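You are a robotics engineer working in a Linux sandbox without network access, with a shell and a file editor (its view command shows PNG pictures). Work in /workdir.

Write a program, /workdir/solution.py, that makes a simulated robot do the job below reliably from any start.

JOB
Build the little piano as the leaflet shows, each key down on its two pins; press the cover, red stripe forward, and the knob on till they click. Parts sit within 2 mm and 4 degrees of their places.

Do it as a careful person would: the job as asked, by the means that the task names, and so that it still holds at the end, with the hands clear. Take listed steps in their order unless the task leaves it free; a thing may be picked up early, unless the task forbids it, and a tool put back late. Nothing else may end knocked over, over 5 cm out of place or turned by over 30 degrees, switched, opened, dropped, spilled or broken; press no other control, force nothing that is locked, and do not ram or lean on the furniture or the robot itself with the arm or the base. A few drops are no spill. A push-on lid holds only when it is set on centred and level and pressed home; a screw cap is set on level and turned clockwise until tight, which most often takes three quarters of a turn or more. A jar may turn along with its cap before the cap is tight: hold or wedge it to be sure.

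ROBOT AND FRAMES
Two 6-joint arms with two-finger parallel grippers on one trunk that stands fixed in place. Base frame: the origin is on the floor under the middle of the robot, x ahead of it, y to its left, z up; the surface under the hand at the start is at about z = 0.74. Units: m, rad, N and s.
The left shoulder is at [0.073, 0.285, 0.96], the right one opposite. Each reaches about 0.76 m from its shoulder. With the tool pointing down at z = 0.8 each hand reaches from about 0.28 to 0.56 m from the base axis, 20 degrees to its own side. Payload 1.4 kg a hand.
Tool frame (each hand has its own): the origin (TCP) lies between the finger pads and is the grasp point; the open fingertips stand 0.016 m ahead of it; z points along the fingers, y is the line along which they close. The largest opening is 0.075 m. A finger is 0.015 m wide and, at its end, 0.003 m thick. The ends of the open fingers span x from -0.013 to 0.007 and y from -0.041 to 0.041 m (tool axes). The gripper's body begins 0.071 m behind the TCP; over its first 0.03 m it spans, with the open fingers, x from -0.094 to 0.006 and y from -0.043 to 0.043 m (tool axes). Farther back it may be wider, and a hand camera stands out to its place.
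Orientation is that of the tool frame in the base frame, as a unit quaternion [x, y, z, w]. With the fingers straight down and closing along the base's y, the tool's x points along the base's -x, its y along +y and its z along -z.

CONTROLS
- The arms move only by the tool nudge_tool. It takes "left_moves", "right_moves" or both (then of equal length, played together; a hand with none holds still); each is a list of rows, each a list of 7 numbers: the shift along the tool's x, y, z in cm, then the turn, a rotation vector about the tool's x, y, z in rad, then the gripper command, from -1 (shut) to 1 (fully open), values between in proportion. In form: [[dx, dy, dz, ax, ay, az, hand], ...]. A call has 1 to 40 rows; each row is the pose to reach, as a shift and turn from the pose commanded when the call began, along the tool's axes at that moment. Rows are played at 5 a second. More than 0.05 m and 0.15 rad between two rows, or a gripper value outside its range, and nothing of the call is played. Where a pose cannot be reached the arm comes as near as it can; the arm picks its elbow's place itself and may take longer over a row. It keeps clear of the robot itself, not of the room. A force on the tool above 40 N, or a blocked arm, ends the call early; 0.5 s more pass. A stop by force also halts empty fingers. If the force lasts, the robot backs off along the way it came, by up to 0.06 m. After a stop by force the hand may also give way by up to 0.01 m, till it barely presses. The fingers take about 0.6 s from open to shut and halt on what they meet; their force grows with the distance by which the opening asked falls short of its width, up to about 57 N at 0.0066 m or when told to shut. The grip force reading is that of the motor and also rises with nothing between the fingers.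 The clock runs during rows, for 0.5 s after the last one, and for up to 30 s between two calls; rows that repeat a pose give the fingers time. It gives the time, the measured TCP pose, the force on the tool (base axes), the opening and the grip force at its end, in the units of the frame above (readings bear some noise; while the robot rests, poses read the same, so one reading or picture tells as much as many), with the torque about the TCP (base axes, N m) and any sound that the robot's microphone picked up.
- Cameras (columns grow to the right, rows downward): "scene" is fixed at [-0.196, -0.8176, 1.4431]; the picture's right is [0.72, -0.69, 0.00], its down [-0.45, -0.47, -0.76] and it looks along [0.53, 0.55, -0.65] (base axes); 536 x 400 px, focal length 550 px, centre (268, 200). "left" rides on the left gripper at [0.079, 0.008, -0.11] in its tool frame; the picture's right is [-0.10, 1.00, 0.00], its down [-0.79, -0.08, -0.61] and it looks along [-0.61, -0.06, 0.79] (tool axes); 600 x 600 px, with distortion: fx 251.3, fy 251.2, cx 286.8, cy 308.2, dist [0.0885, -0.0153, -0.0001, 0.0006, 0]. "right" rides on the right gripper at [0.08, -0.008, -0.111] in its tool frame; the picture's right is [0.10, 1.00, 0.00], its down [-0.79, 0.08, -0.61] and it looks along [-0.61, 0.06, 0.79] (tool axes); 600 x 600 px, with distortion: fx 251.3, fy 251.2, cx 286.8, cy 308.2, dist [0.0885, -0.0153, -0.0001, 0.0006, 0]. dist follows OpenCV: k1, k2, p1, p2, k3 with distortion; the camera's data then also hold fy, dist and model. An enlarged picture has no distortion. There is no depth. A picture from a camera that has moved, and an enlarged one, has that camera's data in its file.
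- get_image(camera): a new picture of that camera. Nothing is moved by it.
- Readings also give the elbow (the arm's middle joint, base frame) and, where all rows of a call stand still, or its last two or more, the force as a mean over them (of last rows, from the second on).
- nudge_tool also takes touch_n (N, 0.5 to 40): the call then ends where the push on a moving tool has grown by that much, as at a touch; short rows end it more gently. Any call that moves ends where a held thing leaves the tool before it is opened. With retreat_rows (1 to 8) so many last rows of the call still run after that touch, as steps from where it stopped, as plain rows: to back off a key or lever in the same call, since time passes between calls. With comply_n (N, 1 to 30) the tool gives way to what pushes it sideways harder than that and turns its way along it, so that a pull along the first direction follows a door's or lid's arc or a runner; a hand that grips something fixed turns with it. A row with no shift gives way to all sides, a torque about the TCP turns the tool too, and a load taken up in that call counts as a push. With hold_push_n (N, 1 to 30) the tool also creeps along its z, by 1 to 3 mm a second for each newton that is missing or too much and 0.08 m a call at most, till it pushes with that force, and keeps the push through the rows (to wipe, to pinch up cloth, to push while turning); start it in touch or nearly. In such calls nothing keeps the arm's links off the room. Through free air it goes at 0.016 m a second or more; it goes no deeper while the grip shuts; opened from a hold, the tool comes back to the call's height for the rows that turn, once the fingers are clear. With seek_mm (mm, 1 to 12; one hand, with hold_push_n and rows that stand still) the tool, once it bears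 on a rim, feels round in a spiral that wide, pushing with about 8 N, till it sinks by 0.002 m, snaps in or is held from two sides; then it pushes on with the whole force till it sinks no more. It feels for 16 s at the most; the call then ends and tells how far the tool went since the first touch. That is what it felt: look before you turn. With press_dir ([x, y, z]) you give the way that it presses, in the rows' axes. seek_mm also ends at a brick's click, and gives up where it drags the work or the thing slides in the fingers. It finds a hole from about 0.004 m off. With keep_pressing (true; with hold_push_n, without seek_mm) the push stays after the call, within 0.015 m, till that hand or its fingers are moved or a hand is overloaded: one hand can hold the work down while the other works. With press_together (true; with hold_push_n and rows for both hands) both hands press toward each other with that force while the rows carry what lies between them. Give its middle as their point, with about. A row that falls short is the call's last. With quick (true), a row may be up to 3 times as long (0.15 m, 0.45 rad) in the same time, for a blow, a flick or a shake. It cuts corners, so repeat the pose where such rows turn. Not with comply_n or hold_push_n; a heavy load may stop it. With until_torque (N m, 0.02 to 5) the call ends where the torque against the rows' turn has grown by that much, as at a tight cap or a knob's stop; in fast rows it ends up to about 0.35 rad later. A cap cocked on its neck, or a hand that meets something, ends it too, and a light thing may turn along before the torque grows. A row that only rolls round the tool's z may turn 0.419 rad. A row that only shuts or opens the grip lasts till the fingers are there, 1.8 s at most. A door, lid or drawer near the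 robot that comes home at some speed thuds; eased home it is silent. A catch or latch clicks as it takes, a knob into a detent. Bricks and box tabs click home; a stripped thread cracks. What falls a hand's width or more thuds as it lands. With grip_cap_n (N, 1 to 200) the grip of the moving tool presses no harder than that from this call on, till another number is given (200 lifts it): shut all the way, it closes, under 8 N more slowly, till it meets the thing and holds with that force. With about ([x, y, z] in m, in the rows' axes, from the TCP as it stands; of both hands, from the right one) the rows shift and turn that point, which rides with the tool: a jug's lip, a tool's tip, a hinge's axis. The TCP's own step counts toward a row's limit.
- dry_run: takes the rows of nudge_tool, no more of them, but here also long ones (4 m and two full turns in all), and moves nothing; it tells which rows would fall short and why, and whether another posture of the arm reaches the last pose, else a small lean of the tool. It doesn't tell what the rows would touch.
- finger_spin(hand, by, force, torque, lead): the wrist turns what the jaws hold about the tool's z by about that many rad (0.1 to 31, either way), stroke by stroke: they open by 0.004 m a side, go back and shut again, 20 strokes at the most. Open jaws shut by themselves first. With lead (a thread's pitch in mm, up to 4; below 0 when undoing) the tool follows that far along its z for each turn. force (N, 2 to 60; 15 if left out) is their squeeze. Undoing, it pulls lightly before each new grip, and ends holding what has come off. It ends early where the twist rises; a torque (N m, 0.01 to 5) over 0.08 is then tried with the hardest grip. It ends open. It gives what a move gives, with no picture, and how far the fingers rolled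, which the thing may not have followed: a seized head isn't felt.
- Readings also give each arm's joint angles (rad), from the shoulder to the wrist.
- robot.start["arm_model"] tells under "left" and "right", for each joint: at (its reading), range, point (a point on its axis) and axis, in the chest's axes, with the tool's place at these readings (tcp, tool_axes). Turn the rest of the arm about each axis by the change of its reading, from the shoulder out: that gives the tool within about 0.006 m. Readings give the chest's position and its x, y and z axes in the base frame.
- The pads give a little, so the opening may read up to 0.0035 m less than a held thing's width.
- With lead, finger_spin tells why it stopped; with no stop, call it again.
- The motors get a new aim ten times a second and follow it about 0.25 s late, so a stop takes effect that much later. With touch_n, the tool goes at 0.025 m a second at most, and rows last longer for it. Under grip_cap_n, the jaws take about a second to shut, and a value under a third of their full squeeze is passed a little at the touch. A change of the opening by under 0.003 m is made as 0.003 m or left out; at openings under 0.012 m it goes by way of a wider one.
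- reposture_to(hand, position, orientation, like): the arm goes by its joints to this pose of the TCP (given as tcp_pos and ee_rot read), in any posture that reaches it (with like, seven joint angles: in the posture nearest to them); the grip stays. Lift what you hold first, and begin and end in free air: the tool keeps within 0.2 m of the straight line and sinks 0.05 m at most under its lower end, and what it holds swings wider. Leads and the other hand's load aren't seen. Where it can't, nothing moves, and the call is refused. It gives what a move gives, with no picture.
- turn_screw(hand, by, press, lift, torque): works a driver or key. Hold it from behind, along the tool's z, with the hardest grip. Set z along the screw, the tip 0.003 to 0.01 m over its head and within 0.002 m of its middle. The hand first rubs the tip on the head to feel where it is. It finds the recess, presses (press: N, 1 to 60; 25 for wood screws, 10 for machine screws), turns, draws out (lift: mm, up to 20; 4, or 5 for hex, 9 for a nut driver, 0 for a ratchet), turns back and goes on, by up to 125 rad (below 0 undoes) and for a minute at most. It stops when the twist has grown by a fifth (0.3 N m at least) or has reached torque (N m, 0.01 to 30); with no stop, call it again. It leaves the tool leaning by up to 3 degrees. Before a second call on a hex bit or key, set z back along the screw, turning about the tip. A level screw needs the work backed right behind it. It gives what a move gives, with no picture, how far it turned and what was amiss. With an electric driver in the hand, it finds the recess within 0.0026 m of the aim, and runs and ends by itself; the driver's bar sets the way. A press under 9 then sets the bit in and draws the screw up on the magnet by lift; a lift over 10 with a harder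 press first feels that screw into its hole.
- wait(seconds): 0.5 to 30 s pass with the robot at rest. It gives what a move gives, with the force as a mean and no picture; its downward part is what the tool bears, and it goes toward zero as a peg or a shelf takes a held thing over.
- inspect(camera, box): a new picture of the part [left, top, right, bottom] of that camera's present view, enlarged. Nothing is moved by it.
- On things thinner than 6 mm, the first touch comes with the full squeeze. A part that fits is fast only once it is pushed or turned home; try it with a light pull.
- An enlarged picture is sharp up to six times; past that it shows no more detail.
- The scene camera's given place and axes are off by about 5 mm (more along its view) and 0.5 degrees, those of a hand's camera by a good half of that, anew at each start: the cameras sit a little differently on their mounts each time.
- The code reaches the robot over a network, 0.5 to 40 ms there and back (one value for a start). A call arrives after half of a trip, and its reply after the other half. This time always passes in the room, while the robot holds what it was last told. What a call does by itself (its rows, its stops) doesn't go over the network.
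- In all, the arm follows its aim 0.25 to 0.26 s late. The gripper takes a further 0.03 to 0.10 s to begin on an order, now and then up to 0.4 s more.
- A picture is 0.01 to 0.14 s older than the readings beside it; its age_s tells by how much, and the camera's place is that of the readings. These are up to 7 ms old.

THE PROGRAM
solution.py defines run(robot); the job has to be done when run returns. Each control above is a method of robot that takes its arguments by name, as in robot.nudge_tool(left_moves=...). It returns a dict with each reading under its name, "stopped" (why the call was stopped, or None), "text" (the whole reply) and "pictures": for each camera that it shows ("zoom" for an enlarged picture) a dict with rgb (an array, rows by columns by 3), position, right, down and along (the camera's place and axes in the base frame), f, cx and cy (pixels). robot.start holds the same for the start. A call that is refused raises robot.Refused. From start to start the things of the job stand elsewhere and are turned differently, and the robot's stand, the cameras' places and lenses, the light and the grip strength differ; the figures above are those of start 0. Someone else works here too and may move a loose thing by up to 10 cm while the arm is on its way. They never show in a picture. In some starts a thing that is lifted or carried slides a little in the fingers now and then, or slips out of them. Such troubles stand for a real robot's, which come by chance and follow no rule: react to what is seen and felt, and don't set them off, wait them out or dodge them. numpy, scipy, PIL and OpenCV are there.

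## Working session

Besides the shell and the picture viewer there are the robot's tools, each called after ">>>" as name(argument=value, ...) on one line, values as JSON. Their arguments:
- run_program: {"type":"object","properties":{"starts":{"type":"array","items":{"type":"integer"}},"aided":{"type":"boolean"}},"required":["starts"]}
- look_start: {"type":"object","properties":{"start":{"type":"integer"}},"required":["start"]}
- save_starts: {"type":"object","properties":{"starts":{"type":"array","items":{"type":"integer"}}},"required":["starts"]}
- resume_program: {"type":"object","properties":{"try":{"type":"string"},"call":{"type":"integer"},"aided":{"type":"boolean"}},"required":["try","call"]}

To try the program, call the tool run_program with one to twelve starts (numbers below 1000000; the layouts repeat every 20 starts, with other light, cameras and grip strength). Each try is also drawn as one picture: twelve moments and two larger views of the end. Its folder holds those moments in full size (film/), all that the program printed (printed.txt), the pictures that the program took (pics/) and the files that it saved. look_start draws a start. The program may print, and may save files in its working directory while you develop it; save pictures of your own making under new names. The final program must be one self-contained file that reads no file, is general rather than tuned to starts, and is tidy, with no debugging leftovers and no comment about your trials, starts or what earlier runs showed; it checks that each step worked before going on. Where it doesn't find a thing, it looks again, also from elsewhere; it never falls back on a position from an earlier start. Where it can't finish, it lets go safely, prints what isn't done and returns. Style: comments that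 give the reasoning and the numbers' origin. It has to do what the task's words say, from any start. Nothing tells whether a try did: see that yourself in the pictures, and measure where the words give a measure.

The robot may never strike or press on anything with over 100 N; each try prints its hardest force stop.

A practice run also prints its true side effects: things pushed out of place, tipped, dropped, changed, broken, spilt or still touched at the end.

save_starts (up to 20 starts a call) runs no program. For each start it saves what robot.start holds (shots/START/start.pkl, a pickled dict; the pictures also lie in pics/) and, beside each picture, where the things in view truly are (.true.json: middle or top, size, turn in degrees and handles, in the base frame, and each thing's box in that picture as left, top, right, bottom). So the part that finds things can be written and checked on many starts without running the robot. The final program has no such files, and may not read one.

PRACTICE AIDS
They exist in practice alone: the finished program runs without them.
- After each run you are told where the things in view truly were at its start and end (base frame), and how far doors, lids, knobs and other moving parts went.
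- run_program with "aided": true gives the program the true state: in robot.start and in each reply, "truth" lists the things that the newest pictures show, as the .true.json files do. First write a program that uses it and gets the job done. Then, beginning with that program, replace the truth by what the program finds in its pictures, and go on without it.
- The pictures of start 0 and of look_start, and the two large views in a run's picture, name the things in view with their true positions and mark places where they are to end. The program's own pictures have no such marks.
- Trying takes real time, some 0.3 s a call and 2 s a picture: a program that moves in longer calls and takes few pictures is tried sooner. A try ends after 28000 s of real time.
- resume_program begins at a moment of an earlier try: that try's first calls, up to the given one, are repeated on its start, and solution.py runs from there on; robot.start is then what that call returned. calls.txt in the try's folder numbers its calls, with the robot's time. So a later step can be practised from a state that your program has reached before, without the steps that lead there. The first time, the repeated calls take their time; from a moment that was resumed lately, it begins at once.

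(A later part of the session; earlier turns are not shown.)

>>> run_program(starts=[41260,52781,63902,74463,85044,96125,107386,118927,129548,131869,142210,153671])

```text
start 41260: the program ran to its end; ended at 1023 s after 600 calls; force stops 0; side effects: none; picture: runs/075_start41260/film.png
truly, at the start (base frame, m): key bed middle [0.332, -0.132, 0.765], turned 173.0 degrees; c note key middle [0.272, 0.136, 0.752], turned 0.0 degrees; sharp key middle [0.367, -0.357, 0.758], turned -88.0 degrees; d note key middle [0.479, 0.14, 0.752], turned 2.0 degrees; sharp key middle [0.367, -0.403, 0.758], turned -91.0 degrees; e note key middle [0.22, 0.134, 0.752], turned 2.0 degrees; f note key middle [0.376, 0.138, 0.752], turned 3.0 degrees; sharp key middle [0.366, -0.449, 0.758], turned -90.0 degrees; g note key middle [0.324, 0.137, 0.752], turned 1.0 degrees; sharp key middle [0.366, -0.495, 0.758], turned -92.0 degrees; a note key middle [0.427, 0.139, 0.752], turned 0.0 degrees; sharp key middle [0.366, -0.541, 0.758], turned -89.0 degrees; b note key middle [0.219, -0.428, 0.752], turned 179.0 degrees; top c note key middle [0.271, -0.428, 0.752], turned -179.0 degrees; key cover middle [0.479, -0.449, 0.754], turned -90.0 degrees; volume knob middle [0.347, 0.262, 0.753], turned -89.0 degrees
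truly, at the end (base frame, m): key bed middle [0.284, -0.098, 0.765], turned -88.0 degrees; c note key middle [0.276, -0.031, 0.767], turned -88.0 degrees; sharp key middle [0.303, -0.11, 0.773], turned -88.0 degrees; d note key middle [0.277, -0.055, 0.767], turned -88.0 degrees; sharp key middle [0.301, -0.041, 0.773], turned -88.0 degrees; e note key middle [0.278, -0.079, 0.767], turned -88.0 degrees; f note key middle [0.278, -0.102, 0.767], turned -88.0 degrees; sharp key middle [0.304, -0.137, 0.773], turned -89.0 degrees; g note key middle [0.279, -0.126, 0.767], turned -88.0 degrees; sharp key middle [0.302, -0.069, 0.773], turned -88.0 degrees; a note key middle [0.28, -0.149, 0.767], turned -88.0 degrees; sharp key middle [0.305, -0.164, 0.773], turned -88.0 degrees; b note key middle [0.281, -0.173, 0.767], turned -88.0 degrees; top c note key middle [0.281, -0.196, 0.767], turned -88.0 degrees; key cover middle [0.356, -0.111, 0.788], turned -88.0 degrees; volume knob middle [0.263, 0.003, 0.788], turned -82.0 degrees
The piano is built.

start 52781: the program ran to its end; ended at 1310 s after 769 calls; force stops 0; side effects: none; picture: runs/075_start52781/film.png
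truly, at the start (base frame, m): key bed middle [0.304, -0.035, 0.765], turned 81.0 degrees; c note key middle [0.27, 0.238, 0.752], turned -1.0 degrees; sharp key middle [0.362, -0.248, 0.758], turned -88.0 degrees; d note key middle [0.478, 0.238, 0.752], turned 1.0 degrees; sharp key middle [0.362, -0.294, 0.758], turned -91.0 degrees; e note key middle [0.218, 0.238, 0.752], turned 1.0 degrees; f note key middle [0.374, 0.238, 0.752], turned 2.0 degrees; sharp key middle [0.363, -0.34, 0.758], turned -90.0 degrees; g note key middle [0.323, 0.248, 0.752], turned -3.0 degrees; sharp key middle [0.362, -0.386, 0.758], turned -92.0 degrees; a note key middle [0.426, 0.238, 0.752], turned -1.0 degrees; sharp key middle [0.294, -0.426, 0.758], turned 91.0 degrees; b note key middle [0.215, -0.32, 0.752], turned 179.0 degrees; top c note key middle [0.267, -0.32, 0.752], turned -179.0 degrees; key cover middle [0.475, -0.34, 0.754], turned -90.0 degrees; volume knob middle [0.348, 0.363, 0.753], turned -90.0 degrees
truly, at the end (base frame, m): key bed middle [0.289, -0.037, 0.765], turned -91.0 degrees; c note key middle [0.285, 0.029, 0.767], turned -91.0 degrees; sharp key middle [0.306, -0.077, 0.773], turned -91.0 degrees; d note key middle [0.284, 0.005, 0.767], turned -91.0 degrees; sharp key middle [0.308, -0.051, 0.773], turned -91.0 degrees; e note key middle [0.284, -0.018, 0.767], turned -91.0 degrees; f note key middle [0.283, -0.042, 0.767], turned -91.0 degrees; sharp key middle [0.308, -0.009, 0.773], turned -91.0 degrees; g note key middle [0.283, -0.065, 0.767], turned -91.0 degrees; sharp key middle [0.309, 0.019, 0.773], turned -91.0 degrees; a note key middle [0.282, -0.089, 0.767], turned -91.0 degrees; sharp key middle [0.306, -0.104, 0.773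], turned -91.0 degrees; b note key middle [0.282, -0.112, 0.767], turned -91.0 degrees; top c note key middle [0.281, -0.135, 0.767], turned -91.0 degrees; key cover middle [0.36, -0.055, 0.788], turned -91.0 degrees; volume knob middle [0.273, 0.064, 0.788], turned -106.0 degrees
The piano is built.

start 63902: the program ran to its end; ended at 1121 s after 697 calls; force stops 0; side effects: none; picture: runs/075_start63902/film.png
truly, at the start (base frame, m): key bed middle [0.421, -0.09, 0.765], turned -149.0 degrees; c note key middle [0.374, 0.207, 0.752], turned -3.0 degrees; sharp key middle [0.462, -0.298, 0.758], turned -88.0 degrees; d note key middle [0.582, 0.201, 0.752], turned -1.0 degrees; sharp key middle [0.462, -0.344, 0.758], turned -91.0 degrees; e note key middle [0.322, 0.208, 0.752], turned -1.0 degrees; f note key middle [0.478, 0.204, 0.752], turned 0.0 degrees; sharp key middle [0.463, -0.39, 0.758], turned -90.0 degrees; g note key middle [0.426, 0.205, 0.752], turned -2.0 degrees; sharp key middle [0.462, -0.436, 0.758], turned -92.0 degrees; a note key middle [0.53, 0.202, 0.752], turned -3.0 degrees; sharp key middle [0.462, -0.482, 0.758], turned -89.0 degrees; b note key middle [0.315, -0.37, 0.752], turned 179.0 degrees; top c note key middle [0.367, -0.37, 0.752], turned -179.0 degrees; key cover middle [0.575, -0.39, 0.754], turned -90.0 degrees; volume knob middle [0.515, 0.32, 0.753], turned -7.0 degrees
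truly, at the end (base frame, m): key bed middle [0.376, -0.042, 0.765], turned -89.0 degrees; c note key middle [0.369, 0.024, 0.767], turned -89.0 degrees; sharp key middle [0.394, -0.013, 0.773], turned -89.0 degrees; d note key middle [0.369, 0.0, 0.767], turned -89.0 degrees; sharp key middle [0.395, -0.082, 0.773], turned -89.0 degrees; e note key middle [0.37, -0.023, 0.767], turned -89.0 degrees; f note key middle [0.37, -0.046, 0.767], turned -89.0 degrees; sharp key middle [0.396, -0.108, 0.773], turned -88.0 degrees; g note key middle [0.37, -0.071, 0.767], turned -89.0 degrees; sharp key middle [0.394, 0.015, 0.773], turned -89.0 degrees; a note key middle [0.371, -0.094, 0.767], turned -89.0 degrees; sharp key middle [0.395, -0.055, 0.773], turned -89.0 degrees; b note key middle [0.372, -0.117, 0.767], turned -89.0 degrees; top c note key middle [0.372, -0.141, 0.767], turned -89.0 degrees; key cover middle [0.448, -0.057, 0.788], turned -89.0 degrees; volume knob middle [0.356, 0.059, 0.788], turned -9.0 degrees
The piano is built.

start 74463: the program ran to its end; ended at 1355 s after 779 calls; force stops 0; side effects: none; picture: runs/075_start74463/film.png
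truly, at the start (base frame, m): key bed middle [0.472, 0.038, 0.765], turned -14.0 degrees; c note key middle [0.367, 0.34, 0.752], turned -4.0 degrees; sharp key middle [0.46, -0.15, 0.758], turned -85.0 degrees; d note key middle [0.574, 0.328, 0.752], turned -2.0 degrees; sharp key middle [0.462, -0.196, 0.758], turned -88.0 degrees; e note key middle [0.315, 0.343, 0.752], turned -2.0 degrees; f note key middle [0.47, 0.334, 0.752], turned -1.0 degrees; sharp key middle [0.465, -0.224, 0.758], turned 95.0 degrees; g note key middle [0.419, 0.337, 0.752], turned -3.0 degrees; sharp key middle [0.467, -0.287, 0.758], turned -89.0 degrees; a note key middle [0.454, 0.467, 0.752], turned 87.0 degrees; sharp key middle [0.469, -0.333, 0.758], turned -86.0 degrees; b note key middle [0.316, -0.229, 0.752], turned -178.0 degrees; top c note key middle [0.364, -0.273, 0.752], turned 180.0 degrees; key cover middle [0.577, -0.236, 0.754], turned -87.0 degrees; volume knob middle [0.582, 0.44, 0.753], turned -39.0 degrees
truly, at the end (base frame, m): key bed middle [0.388, 0.011, 0.765], turned -87.0 degrees; c note key middle [0.378, 0.076, 0.767], turned -87.0 degrees; sharp key middle [0.406, -0.001, 0.773], turned -87.0 degrees; d note key middle [0.379, 0.053, 0.767], turned -87.0 degrees; sharp key middle [0.408, -0.028, 0.773], turned -86.0 degrees; e note key middle [0.38, 0.029, 0.767], turned -87.0 degrees; f note key middle [0.382, 0.006, 0.767], turned -86.0 degrees; sharp key middle [0.409, -0.055, 0.773], turned -86.0 degrees; g note key middle [0.383, -0.017, 0.767], turned -87.0 degrees; sharp key middle [0.403, 0.069, 0.773], turned -87.0 degrees; a note key middle [0.384, -0.041, 0.767], turned -87.0 degrees; sharp key middle [0.404, 0.04, 0.773],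 turned -87.0 degrees; b note key middle [0.386, -0.064, 0.767], turned -87.0 degrees; top c note key middle [0.387, -0.088, 0.767], turned -86.0 degrees; key cover middle [0.46, -0.001, 0.788], turned -87.0 degrees; volume knob middle [0.363, 0.111, 0.788], turned -52.0 degrees
The piano is built.

start 85044: the program ran to its end; ended at 1063 s after 663 calls; force stops 0; side effects: none; picture: runs/075_start85044/film.png
truly, at the start (base frame, m): key bed middle [0.439, -0.056, 0.765], turned -3.0 degrees; c note key middle [0.419, 0.246, 0.752], turned -2.0 degrees; sharp key middle [0.514, -0.258, 0.758], turned -89.0 degrees; d note key middle [0.627, 0.243, 0.752], turned 0.0 degrees; sharp key middle [0.514, -0.304, 0.758], turned -92.0 degrees; e note key middle [0.367, 0.247, 0.752], turned 0.0 degrees; f note key middle [0.523, 0.245, 0.752], turned 1.0 degrees; sharp key middle [0.513, -0.35, 0.758], turned -91.0 degrees; g note key middle [0.471, 0.245, 0.752], turned -1.0 degrees; sharp key middle [0.512, -0.396, 0.758], turned -93.0 degrees; a note key middle [0.575, 0.244, 0.752], turned -2.0 degrees; sharp key middle [0.512, -0.442, 0.758], turned -90.0 degrees; b note key middle [0.366, -0.328, 0.752], turned 178.0 degrees; top c note key middle [0.418, -0.328, 0.752], turned -180.0 degrees; key cover middle [0.625, -0.351, 0.754], turned -91.0 degrees; volume knob middle [0.499, 0.37, 0.753], turned -91.0 degrees
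truly, at the end (base frame, m): key bed middle [0.411, -0.034, 0.765], turned -93.0 degrees; c note key middle [0.409, 0.033, 0.767], turned -93.0 degrees; sharp key middle [0.428, -0.074, 0.773], turned -93.0 degrees; d note key middle [0.408, 0.009, 0.767], turned -93.0 degrees; sharp key middle [0.43, -0.048, 0.773], turned -93.0 degrees; e note key middle [0.407, -0.014, 0.767], turned -93.0 degrees; f note key middle [0.406, -0.038, 0.767], turned -93.0 degrees; sharp key middle [0.432, -0.006, 0.773], turned -93.0 degrees; g note key middle [0.404, -0.061, 0.767], turned -93.0 degrees; sharp key middle [0.433, 0.022, 0.773], turned -93.0 degrees; a note key middle [0.403, -0.085, 0.767], turned -93.0 degrees; sharp key middle [0.427, -0.101, 0.773], turned -93.0 degrees; b note key middle [0.402, -0.109, 0.767], turned -93.0 degrees; top c note key middle [0.401, -0.132, 0.767], turned -93.0 degrees; key cover middle [0.482, -0.053, 0.788], turned -93.0 degrees; volume knob middle [0.398, 0.068, 0.788], turned -105.0 degrees
The piano is built.

start 96125: the program ran to its end; ended at 1079 s after 640 calls; force stops 0; side effects: none; picture: runs/075_start96125/film.png
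truly, at the start (base frame, m): key bed middle [0.398, 0.016, 0.765], turned -95.0 degrees; c note key middle [0.314, 0.307, 0.752], turned -2.0 degrees; sharp key middle [0.413, -0.198, 0.758], turned -88.0 degrees; d note key middle [0.522, 0.303, 0.752], turned 0.0 degrees; sharp key middle [0.413, -0.244, 0.758], turned -91.0 degrees; e note key middle [0.262, 0.308, 0.752], turned 0.0 degrees; f note key middle [0.418, 0.305, 0.752], turned 1.0 degrees; sharp key middle [0.413, -0.29, 0.758], turned -90.0 degrees; g note key middle [0.37, 0.342, 0.752], turned 2.0 degrees; sharp key middle [0.413, -0.336, 0.758], turned -92.0 degrees; a note key middle [0.47, 0.304, 0.752], turned -2.0 degrees; sharp key middle [0.413, -0.382, 0.758], turned -89.0 degrees; b note key middle [0.265, -0.27, 0.752], turned 179.0 degrees; top c note key middle [0.317, -0.27, 0.752], turned -179.0 degrees; key cover middle [0.525, -0.29, 0.754], turned -90.0 degrees; volume knob middle [0.47, 0.42, 0.753], turned 56.0 degrees
truly, at the end (base frame, m): key bed middle [0.336, -0.016, 0.765], turned -87.0 degrees; c note key middle [0.327, 0.05, 0.767], turned -87.0 degrees; sharp key middle [0.355, -0.027, 0.773], turned -87.0 degrees; d note key middle [0.328, 0.027, 0.767], turned -87.0 degrees; sharp key middle [0.356, -0.054, 0.773], turned -87.0 degrees; e note key middle [0.329, 0.004, 0.767], turned -87.0 degrees; f note key middle [0.33, -0.02, 0.767], turned -87.0 degrees; sharp key middle [0.358, -0.081, 0.773], turned -87.0 degrees; g note key middle [0.331, -0.044, 0.767], turned -87.0 degrees; sharp key middle [0.352, 0.042, 0.773], turned -87.0 degrees; a note key middle [0.332, -0.067, 0.767], turned -87.0 degrees; sharp key middle [0.353, 0.014, 0.773], turned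 -87.0 degrees; b note key middle [0.333, -0.091, 0.767], turned -87.0 degrees; top c note key middle [0.335, -0.114, 0.767], turned -87.0 degrees; key cover middle [0.408, -0.028, 0.788], turned -87.0 degrees; volume knob middle [0.313, 0.085, 0.788], turned 41.0 degrees
The piano is built.

start 107386: the program ran to its end; ended at 1543 s after 884 calls; force stops 0; side effects: none; picture: runs/075_start107386/film.png
truly, at the start (base frame, m): key bed middle [0.335, 0.064, 0.765], turned -84.0 degrees; c note key middle [0.274, 0.35, 0.752], turned -4.0 degrees; sharp key middle [0.385, -0.138, 0.758], turned 73.0 degrees; d note key middle [0.482, 0.34, 0.752], turned -2.0 degrees; sharp key middle [0.362, -0.194, 0.758], turned -91.0 degrees; e note key middle [0.222, 0.352, 0.752], turned -2.0 degrees; f note key middle [0.394, 0.427, 0.753], turned -3.0 degrees; sharp key middle [0.381, -0.245, 0.758], turned -92.0 degrees; g note key middle [0.326, 0.347, 0.752], turned -3.0 degrees; sharp key middle [0.362, -0.286, 0.758], turned -92.0 degrees; a note key middle [0.43, 0.342, 0.752], turned -4.0 degrees; sharp key middle [0.362, -0.332, 0.758], turned -89.0 degrees; b note key middle [0.215, -0.22, 0.752], turned 179.0 degrees; top c note key middle [0.271, -0.272, 0.752], turned 180.0 degrees; key cover middle [0.475, -0.24, 0.754], turned -90.0 degrees; volume knob middle [0.474, 0.45, 0.753], turned 73.0 degrees
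truly, at the end (base frame, m): key bed middle [0.274, 0.046, 0.765], turned -88.0 degrees; c note key middle [0.267, 0.112, 0.767], turned -88.0 degrees; sharp key middle [0.295, -0.019, 0.773], turned -88.0 degrees; d note key middle [0.267, 0.089, 0.767], turned -88.0 degrees; sharp key middle [0.293, 0.034, 0.773], turned -89.0 degrees; e note key middle [0.268, 0.065, 0.767], turned -88.0 degrees; f note key middle [0.269, 0.042, 0.767], turned -88.0 degrees; sharp key middle [0.294, 0.008, 0.773], turned -89.0 degrees; g note key middle [0.269, 0.018, 0.767], turned -88.0 degrees; sharp key middle [0.292, 0.076, 0.773], turned -88.0 degrees; a note key middle [0.269, -0.005, 0.767], turned -88.0 degrees; sharp key middle [0.291, 0.104, 0.773], turned -88.0 degrees; b note key middle [0.27, -0.029, 0.767], turned -88.0 degrees; top c note key middle [0.271, -0.052, 0.767], turned -88.0 degrees; key cover middle [0.346, 0.033, 0.788], turned -88.0 degrees; volume knob middle [0.253, 0.147, 0.788], turned 7.0 degrees
The piano is built.

start 118927: the program ran to its end; ended at 1056 s after 630 calls; force stops 0; side effects: none; picture: runs/075_start118927/film.png
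truly, at the start (base frame, m): key bed middle [0.475, 0.01, 0.765], turned -97.0 degrees; c note key middle [0.367, 0.283, 0.752], turned -1.0 degrees; sharp key middle [0.461, -0.21, 0.758], turned -87.0 degrees; d note key middle [0.58, 0.353, 0.752], turned -173.0 degrees; sharp key middle [0.462, -0.256, 0.758], turned -90.0 degrees; e note key middle [0.315, 0.283, 0.752], turned 1.0 degrees; f note key middle [0.471, 0.283, 0.752], turned 2.0 degrees; sharp key middle [0.463, -0.302, 0.758], turned -89.0 degrees; g note key middle [0.419, 0.283, 0.752], turned 0.0 degrees; sharp key middle [0.464, -0.348, 0.758], turned -91.0 degrees; a note key middle [0.523, 0.283, 0.752], turned -1.0 degrees; sharp key middle [0.465, -0.394, 0.758], turned -88.0 degrees; b note key middle [0.311, -0.261, 0.752], turned 8.0 degrees; top c note key middle [0.367, -0.284, 0.752], turned -178.0 degrees; key cover middle [0.575, -0.3, 0.754], turned -89.0 degrees; volume knob middle [0.445, 0.408, 0.753], turned -90.0 degrees
truly, at the end (base frame, m): key bed middle [0.377, -0.019, 0.765], turned -90.0 degrees; c note key middle [0.372, 0.047, 0.767], turned -90.0 degrees; sharp key middle [0.396, -0.085, 0.773], turned -90.0 degrees; d note key middle [0.371, 0.024, 0.767], turned -90.0 degrees; sharp key middle [0.396, -0.058, 0.773], turned -90.0 degrees; e note key middle [0.371, 0.0, 0.767], turned -90.0 degrees; f note key middle [0.371, -0.023, 0.767], turned -90.0 degrees; sharp key middle [0.396, 0.038, 0.773], turned -90.0 degrees; g note key middle [0.371, -0.047, 0.767], turned -90.0 degrees; sharp key middle [0.396, 0.01, 0.773], turned -90.0 degrees; a note key middle [0.372, -0.07, 0.767], turned -90.0 degrees; sharp key middle [0.396, -0.032, 0.773], turned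 -90.0 degrees; b note key middle [0.371, -0.094, 0.767], turned -90.0 degrees; top c note key middle [0.371, -0.117, 0.767], turned -90.0 degrees; key cover middle [0.449, -0.035, 0.788], turned -90.0 degrees; volume knob middle [0.359, 0.083, 0.788], turned -108.0 degrees
The piano is built.

start 129548: the program ran to its end; ended at 910 s after 570 calls; force stops 0; side effects: none; picture: runs/075_start129548/film.png
truly, at the start (base frame, m): key bed middle [0.405, 0.003, 0.765], turned -17.0 degrees; c note key middle [0.32, 0.288, 0.752], turned -1.0 degrees; sharp key middle [0.417, -0.207, 0.758], turned -87.0 degrees; d note key middle [0.528, 0.288, 0.752], turned 1.0 degrees; sharp key middle [0.418, -0.253, 0.758], turned -90.0 degrees; e note key middle [0.268, 0.288, 0.752], turned 1.0 degrees; f note key middle [0.424, 0.288, 0.752], turned 2.0 degrees; sharp key middle [0.418, -0.299, 0.758], turned -89.0 degrees; g note key middle [0.372, 0.288, 0.752], turned 0.0 degrees; sharp key middle [0.419, -0.345, 0.758], turned -91.0 degrees; a note key middle [0.476, 0.288, 0.752], turned -1.0 degrees; sharp key middle [0.419, -0.391, 0.758], turned -88.0 degrees; b note key middle [0.27, -0.281, 0.752], turned 180.0 degrees; top c note key middle [0.322, -0.28, 0.752], turned -178.0 degrees; key cover middle [0.531, -0.298, 0.754], turned -89.0 degrees; volume knob middle [0.398, 0.413, 0.753], turned -90.0 degrees
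truly, at the end (base frame, m): key bed middle [0.338, -0.014, 0.765], turned -91.0 degrees; c note key middle [0.333, 0.053, 0.767], turned -91.0 degrees; sharp key middle [0.355, -0.053, 0.773], turned -91.0 degrees; d note key middle [0.332, 0.029, 0.767], turned -91.0 degrees; sharp key middle [0.355, -0.081, 0.773], turned -91.0 degrees; e note key middle [0.331, 0.006, 0.767], turned -91.0 degrees; f note key middle [0.331, -0.018, 0.767], turned -91.0 degrees; sharp key middle [0.355, -0.027, 0.773], turned -91.0 degrees; g note key middle [0.331, -0.042, 0.767], turned -91.0 degrees; sharp key middle [0.357, 0.043, 0.773], turned -91.0 degrees; a note key middle [0.331, -0.065, 0.767], turned -91.0 degrees; sharp key middle [0.357, 0.014, 0.773], turned -91.0 degrees; b note key middle [0.33, -0.088, 0.767], turned -91.0 degrees; top c note key middle [0.33, -0.112, 0.767], turned -91.0 degrees; key cover middle [0.409, -0.031, 0.788], turned -91.0 degrees; volume knob middle [0.321, 0.088, 0.788], turned -109.0 degrees
The piano is built.

start 131869: the program ran to its end; ended at 974 s after 617 calls; force stops 0; side effects: none; picture: runs/075_start131869/film.png
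truly, at the start (base frame, m): key bed middle [0.341, -0.075, 0.765], turned -91.0 degrees; c note key middle [0.32, 0.188, 0.752], turned -1.0 degrees; sharp key middle [0.414, -0.294, 0.758], turned -86.0 degrees; d note key middle [0.528, 0.188, 0.752], turned 1.0 degrees; sharp key middle [0.416, -0.34, 0.758], turned -89.0 degrees; e note key middle [0.268, 0.188, 0.752], turned 1.0 degrees; f note key middle [0.424, 0.188, 0.752], turned 2.0 degrees; sharp key middle [0.417, -0.386, 0.758], turned -88.0 degrees; g note key middle [0.372, 0.188, 0.752], turned 0.0 degrees; sharp key middle [0.419, -0.432, 0.758], turned -90.0 degrees; a note key middle [0.476, 0.188, 0.752], turned -1.0 degrees; sharp key middle [0.42, -0.478, 0.758], turned -87.0 degrees; b note key middle [0.269, -0.371, 0.752], turned -179.0 degrees; top c note key middle [0.321, -0.369, 0.752], turned -177.0 degrees; key cover middle [0.53, -0.382, 0.754], turned -88.0 degrees; volume knob middle [0.398, 0.313, 0.753], turned -90.0 degrees
truly, at the end (base frame, m): key bed middle [0.329, -0.057, 0.765], turned -90.0 degrees; c note key middle [0.323, 0.009, 0.767], turned -90.0 degrees; sharp key middle [0.349, -0.124, 0.773], turned -89.0 degrees; d note key middle [0.323, -0.014, 0.767], turned -90.0 degrees; sharp key middle [0.348, -0.07, 0.773], turned -90.0 degrees; e note key middle [0.324, -0.038, 0.767], turned -89.0 degrees; f note key middle [0.324, -0.061, 0.767], turned -90.0 degrees; sharp key middle [0.349, -0.097, 0.773], turned -90.0 degrees; g note key middle [0.324, -0.085, 0.767], turned -90.0 degrees; sharp key middle [0.348, -0.028, 0.773], turned -90.0 degrees; a note key middle [0.324, -0.108, 0.767], turned -90.0 degrees; sharp key middle [0.348, -0.001, 0.773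], turned -90.0 degrees; b note key middle [0.324, -0.132, 0.767], turned -90.0 degrees; top c note key middle [0.324, -0.156, 0.767], turned -90.0 degrees; key cover middle [0.401, -0.073, 0.788], turned -89.0 degrees; volume knob middle [0.31, 0.044, 0.788], turned -93.0 degrees
The piano is built.

start 142210: the program ran to its end; ended at 1116 s after 671 calls; force stops 0; side effects: none; picture: runs/075_start142210/film.png
truly, at the start (base frame, m): key bed middle [0.467, -0.033, 0.765], turned 1.0 degrees; c note key middle [0.37, 0.238, 0.752], turned -1.0 degrees; sharp key middle [0.474, -0.256, 0.758], turned -89.0 degrees; d note key middle [0.578, 0.238, 0.752], turned 1.0 degrees; sharp key middle [0.472, -0.302, 0.758], turned -92.0 degrees; e note key middle [0.318, 0.238, 0.752], turned 1.0 degrees; f note key middle [0.474, 0.238, 0.752], turned 2.0 degrees; sharp key middle [0.471, -0.348, 0.758], turned -91.0 degrees; g note key middle [0.422, 0.238, 0.752], turned 0.0 degrees; sharp key middle [0.468, -0.409, 0.758], turned 88.0 degrees; a note key middle [0.526, 0.238, 0.752], turned -1.0 degrees; sharp key middle [0.469, -0.44, 0.758], turned -90.0 degrees; b note key middle [0.324, -0.324, 0.752], turned 178.0 degrees; top c note key middle [0.376, -0.325, 0.752], turned 180.0 degrees; key cover middle [0.584, -0.35, 0.754], turned -91.0 degrees; volume knob middle [0.527, 0.367, 0.753], turned 24.0 degrees
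truly, at the end (base frame, m): key bed middle [0.377, -0.023, 0.765], turned -92.0 degrees; c note key middle [0.374, 0.044, 0.767], turned -92.0 degrees; sharp key middle [0.396, 0.005, 0.773], turned -93.0 degrees; d note key middle [0.373, 0.02, 0.767], turned -92.0 degrees; sharp key middle [0.393, -0.063, 0.773], turned -92.0 degrees; e note key middle [0.372, -0.003, 0.767], turned -93.0 degrees; f note key middle [0.371, -0.027, 0.767], turned -92.0 degrees; sharp key middle [0.394, -0.036, 0.773], turned -93.0 degrees; g note key middle [0.369, -0.051, 0.767], turned -92.0 degrees; sharp key middle [0.392, -0.09, 0.773], turned -93.0 degrees; a note key middle [0.368, -0.074, 0.767], turned -92.0 degrees; sharp key middle [0.398, 0.033, 0.773], turned -92.0 degrees; b note key middle [0.367, -0.098, 0.767], turned -92.0 degrees; top c note key middle [0.367, -0.121, 0.767], turned -92.0 degrees; key cover middle [0.447, -0.042, 0.788], turned -92.0 degrees; volume knob middle [0.362, 0.079, 0.788], turned 12.0 degrees
The piano is built.

start 153671: the program ran to its end; ended at 1443 s after 852 calls; force stops 0; side effects: none; picture: runs/075_start153671/film.png
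truly, at the start (base frame, m): key bed middle [0.509, -0.026, 0.765], turned 164.0 degrees; c note key middle [0.425, 0.235, 0.752], turned 1.0 degrees; sharp key middle [0.512, -0.248, 0.758], turned -88.0 degrees; d note key middle [0.633, 0.241, 0.752], turned 3.0 degrees; sharp key middle [0.512, -0.294, 0.758], turned -91.0 degrees; e note key middle [0.373, 0.233, 0.752], turned 3.0 degrees; f note key middle [0.529, 0.238, 0.752], turned 4.0 degrees; sharp key middle [0.513, -0.34, 0.758], turned -90.0 degrees; g note key middle [0.477, 0.236, 0.752], turned 2.0 degrees; sharp key middle [0.512, -0.386, 0.758], turned -92.0 degrees; a note key middle [0.581, 0.239, 0.752], turned 1.0 degrees; sharp key middle [0.512, -0.432, 0.758], turned -89.0 degrees; b note key middle [0.365, -0.32, 0.752], turned 179.0 degrees; top c note key middle [0.417, -0.32, 0.752], turned -179.0 degrees; key cover middle [0.625, -0.34, 0.754], turned -90.0 degrees; volume knob middle [0.633, 0.363, 0.753], turned 146.0 degrees
truly, at the end (base frame, m): key bed middle [0.421, -0.039, 0.765], turned -91.0 degrees; c note key middle [0.416, 0.027, 0.767], turned -91.0 degrees; sharp key middle [0.44, -0.052, 0.773], turned -90.0 degrees; d note key middle [0.416, 0.004, 0.767], turned -91.0 degrees; sharp key middle [0.44, -0.011, 0.773], turned -91.0 degrees; e note key middle [0.416, -0.02, 0.767], turned -91.0 degrees; f note key middle [0.415, -0.043, 0.767], turned -91.0 degrees; sharp key middle [0.44, 0.017, 0.773], turned -90.0 degrees; g note key middle [0.415, -0.067, 0.767], turned -91.0 degrees; sharp key middle [0.439, -0.079, 0.773], turned -91.0 degrees; a note key middle [0.415, -0.09, 0.767], turned -91.0 degrees; sharp key middle [0.439, -0.106, 0.773], turned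 -91.0 degrees; b note key middle [0.414, -0.114, 0.767], turned -90.0 degrees; top c note key middle [0.414, -0.138, 0.767], turned -91.0 degrees; key cover middle [0.492, -0.056, 0.788], turned -91.0 degrees; volume knob middle [0.404, 0.062, 0.788], turned 139.0 degrees
The piano is built.
```

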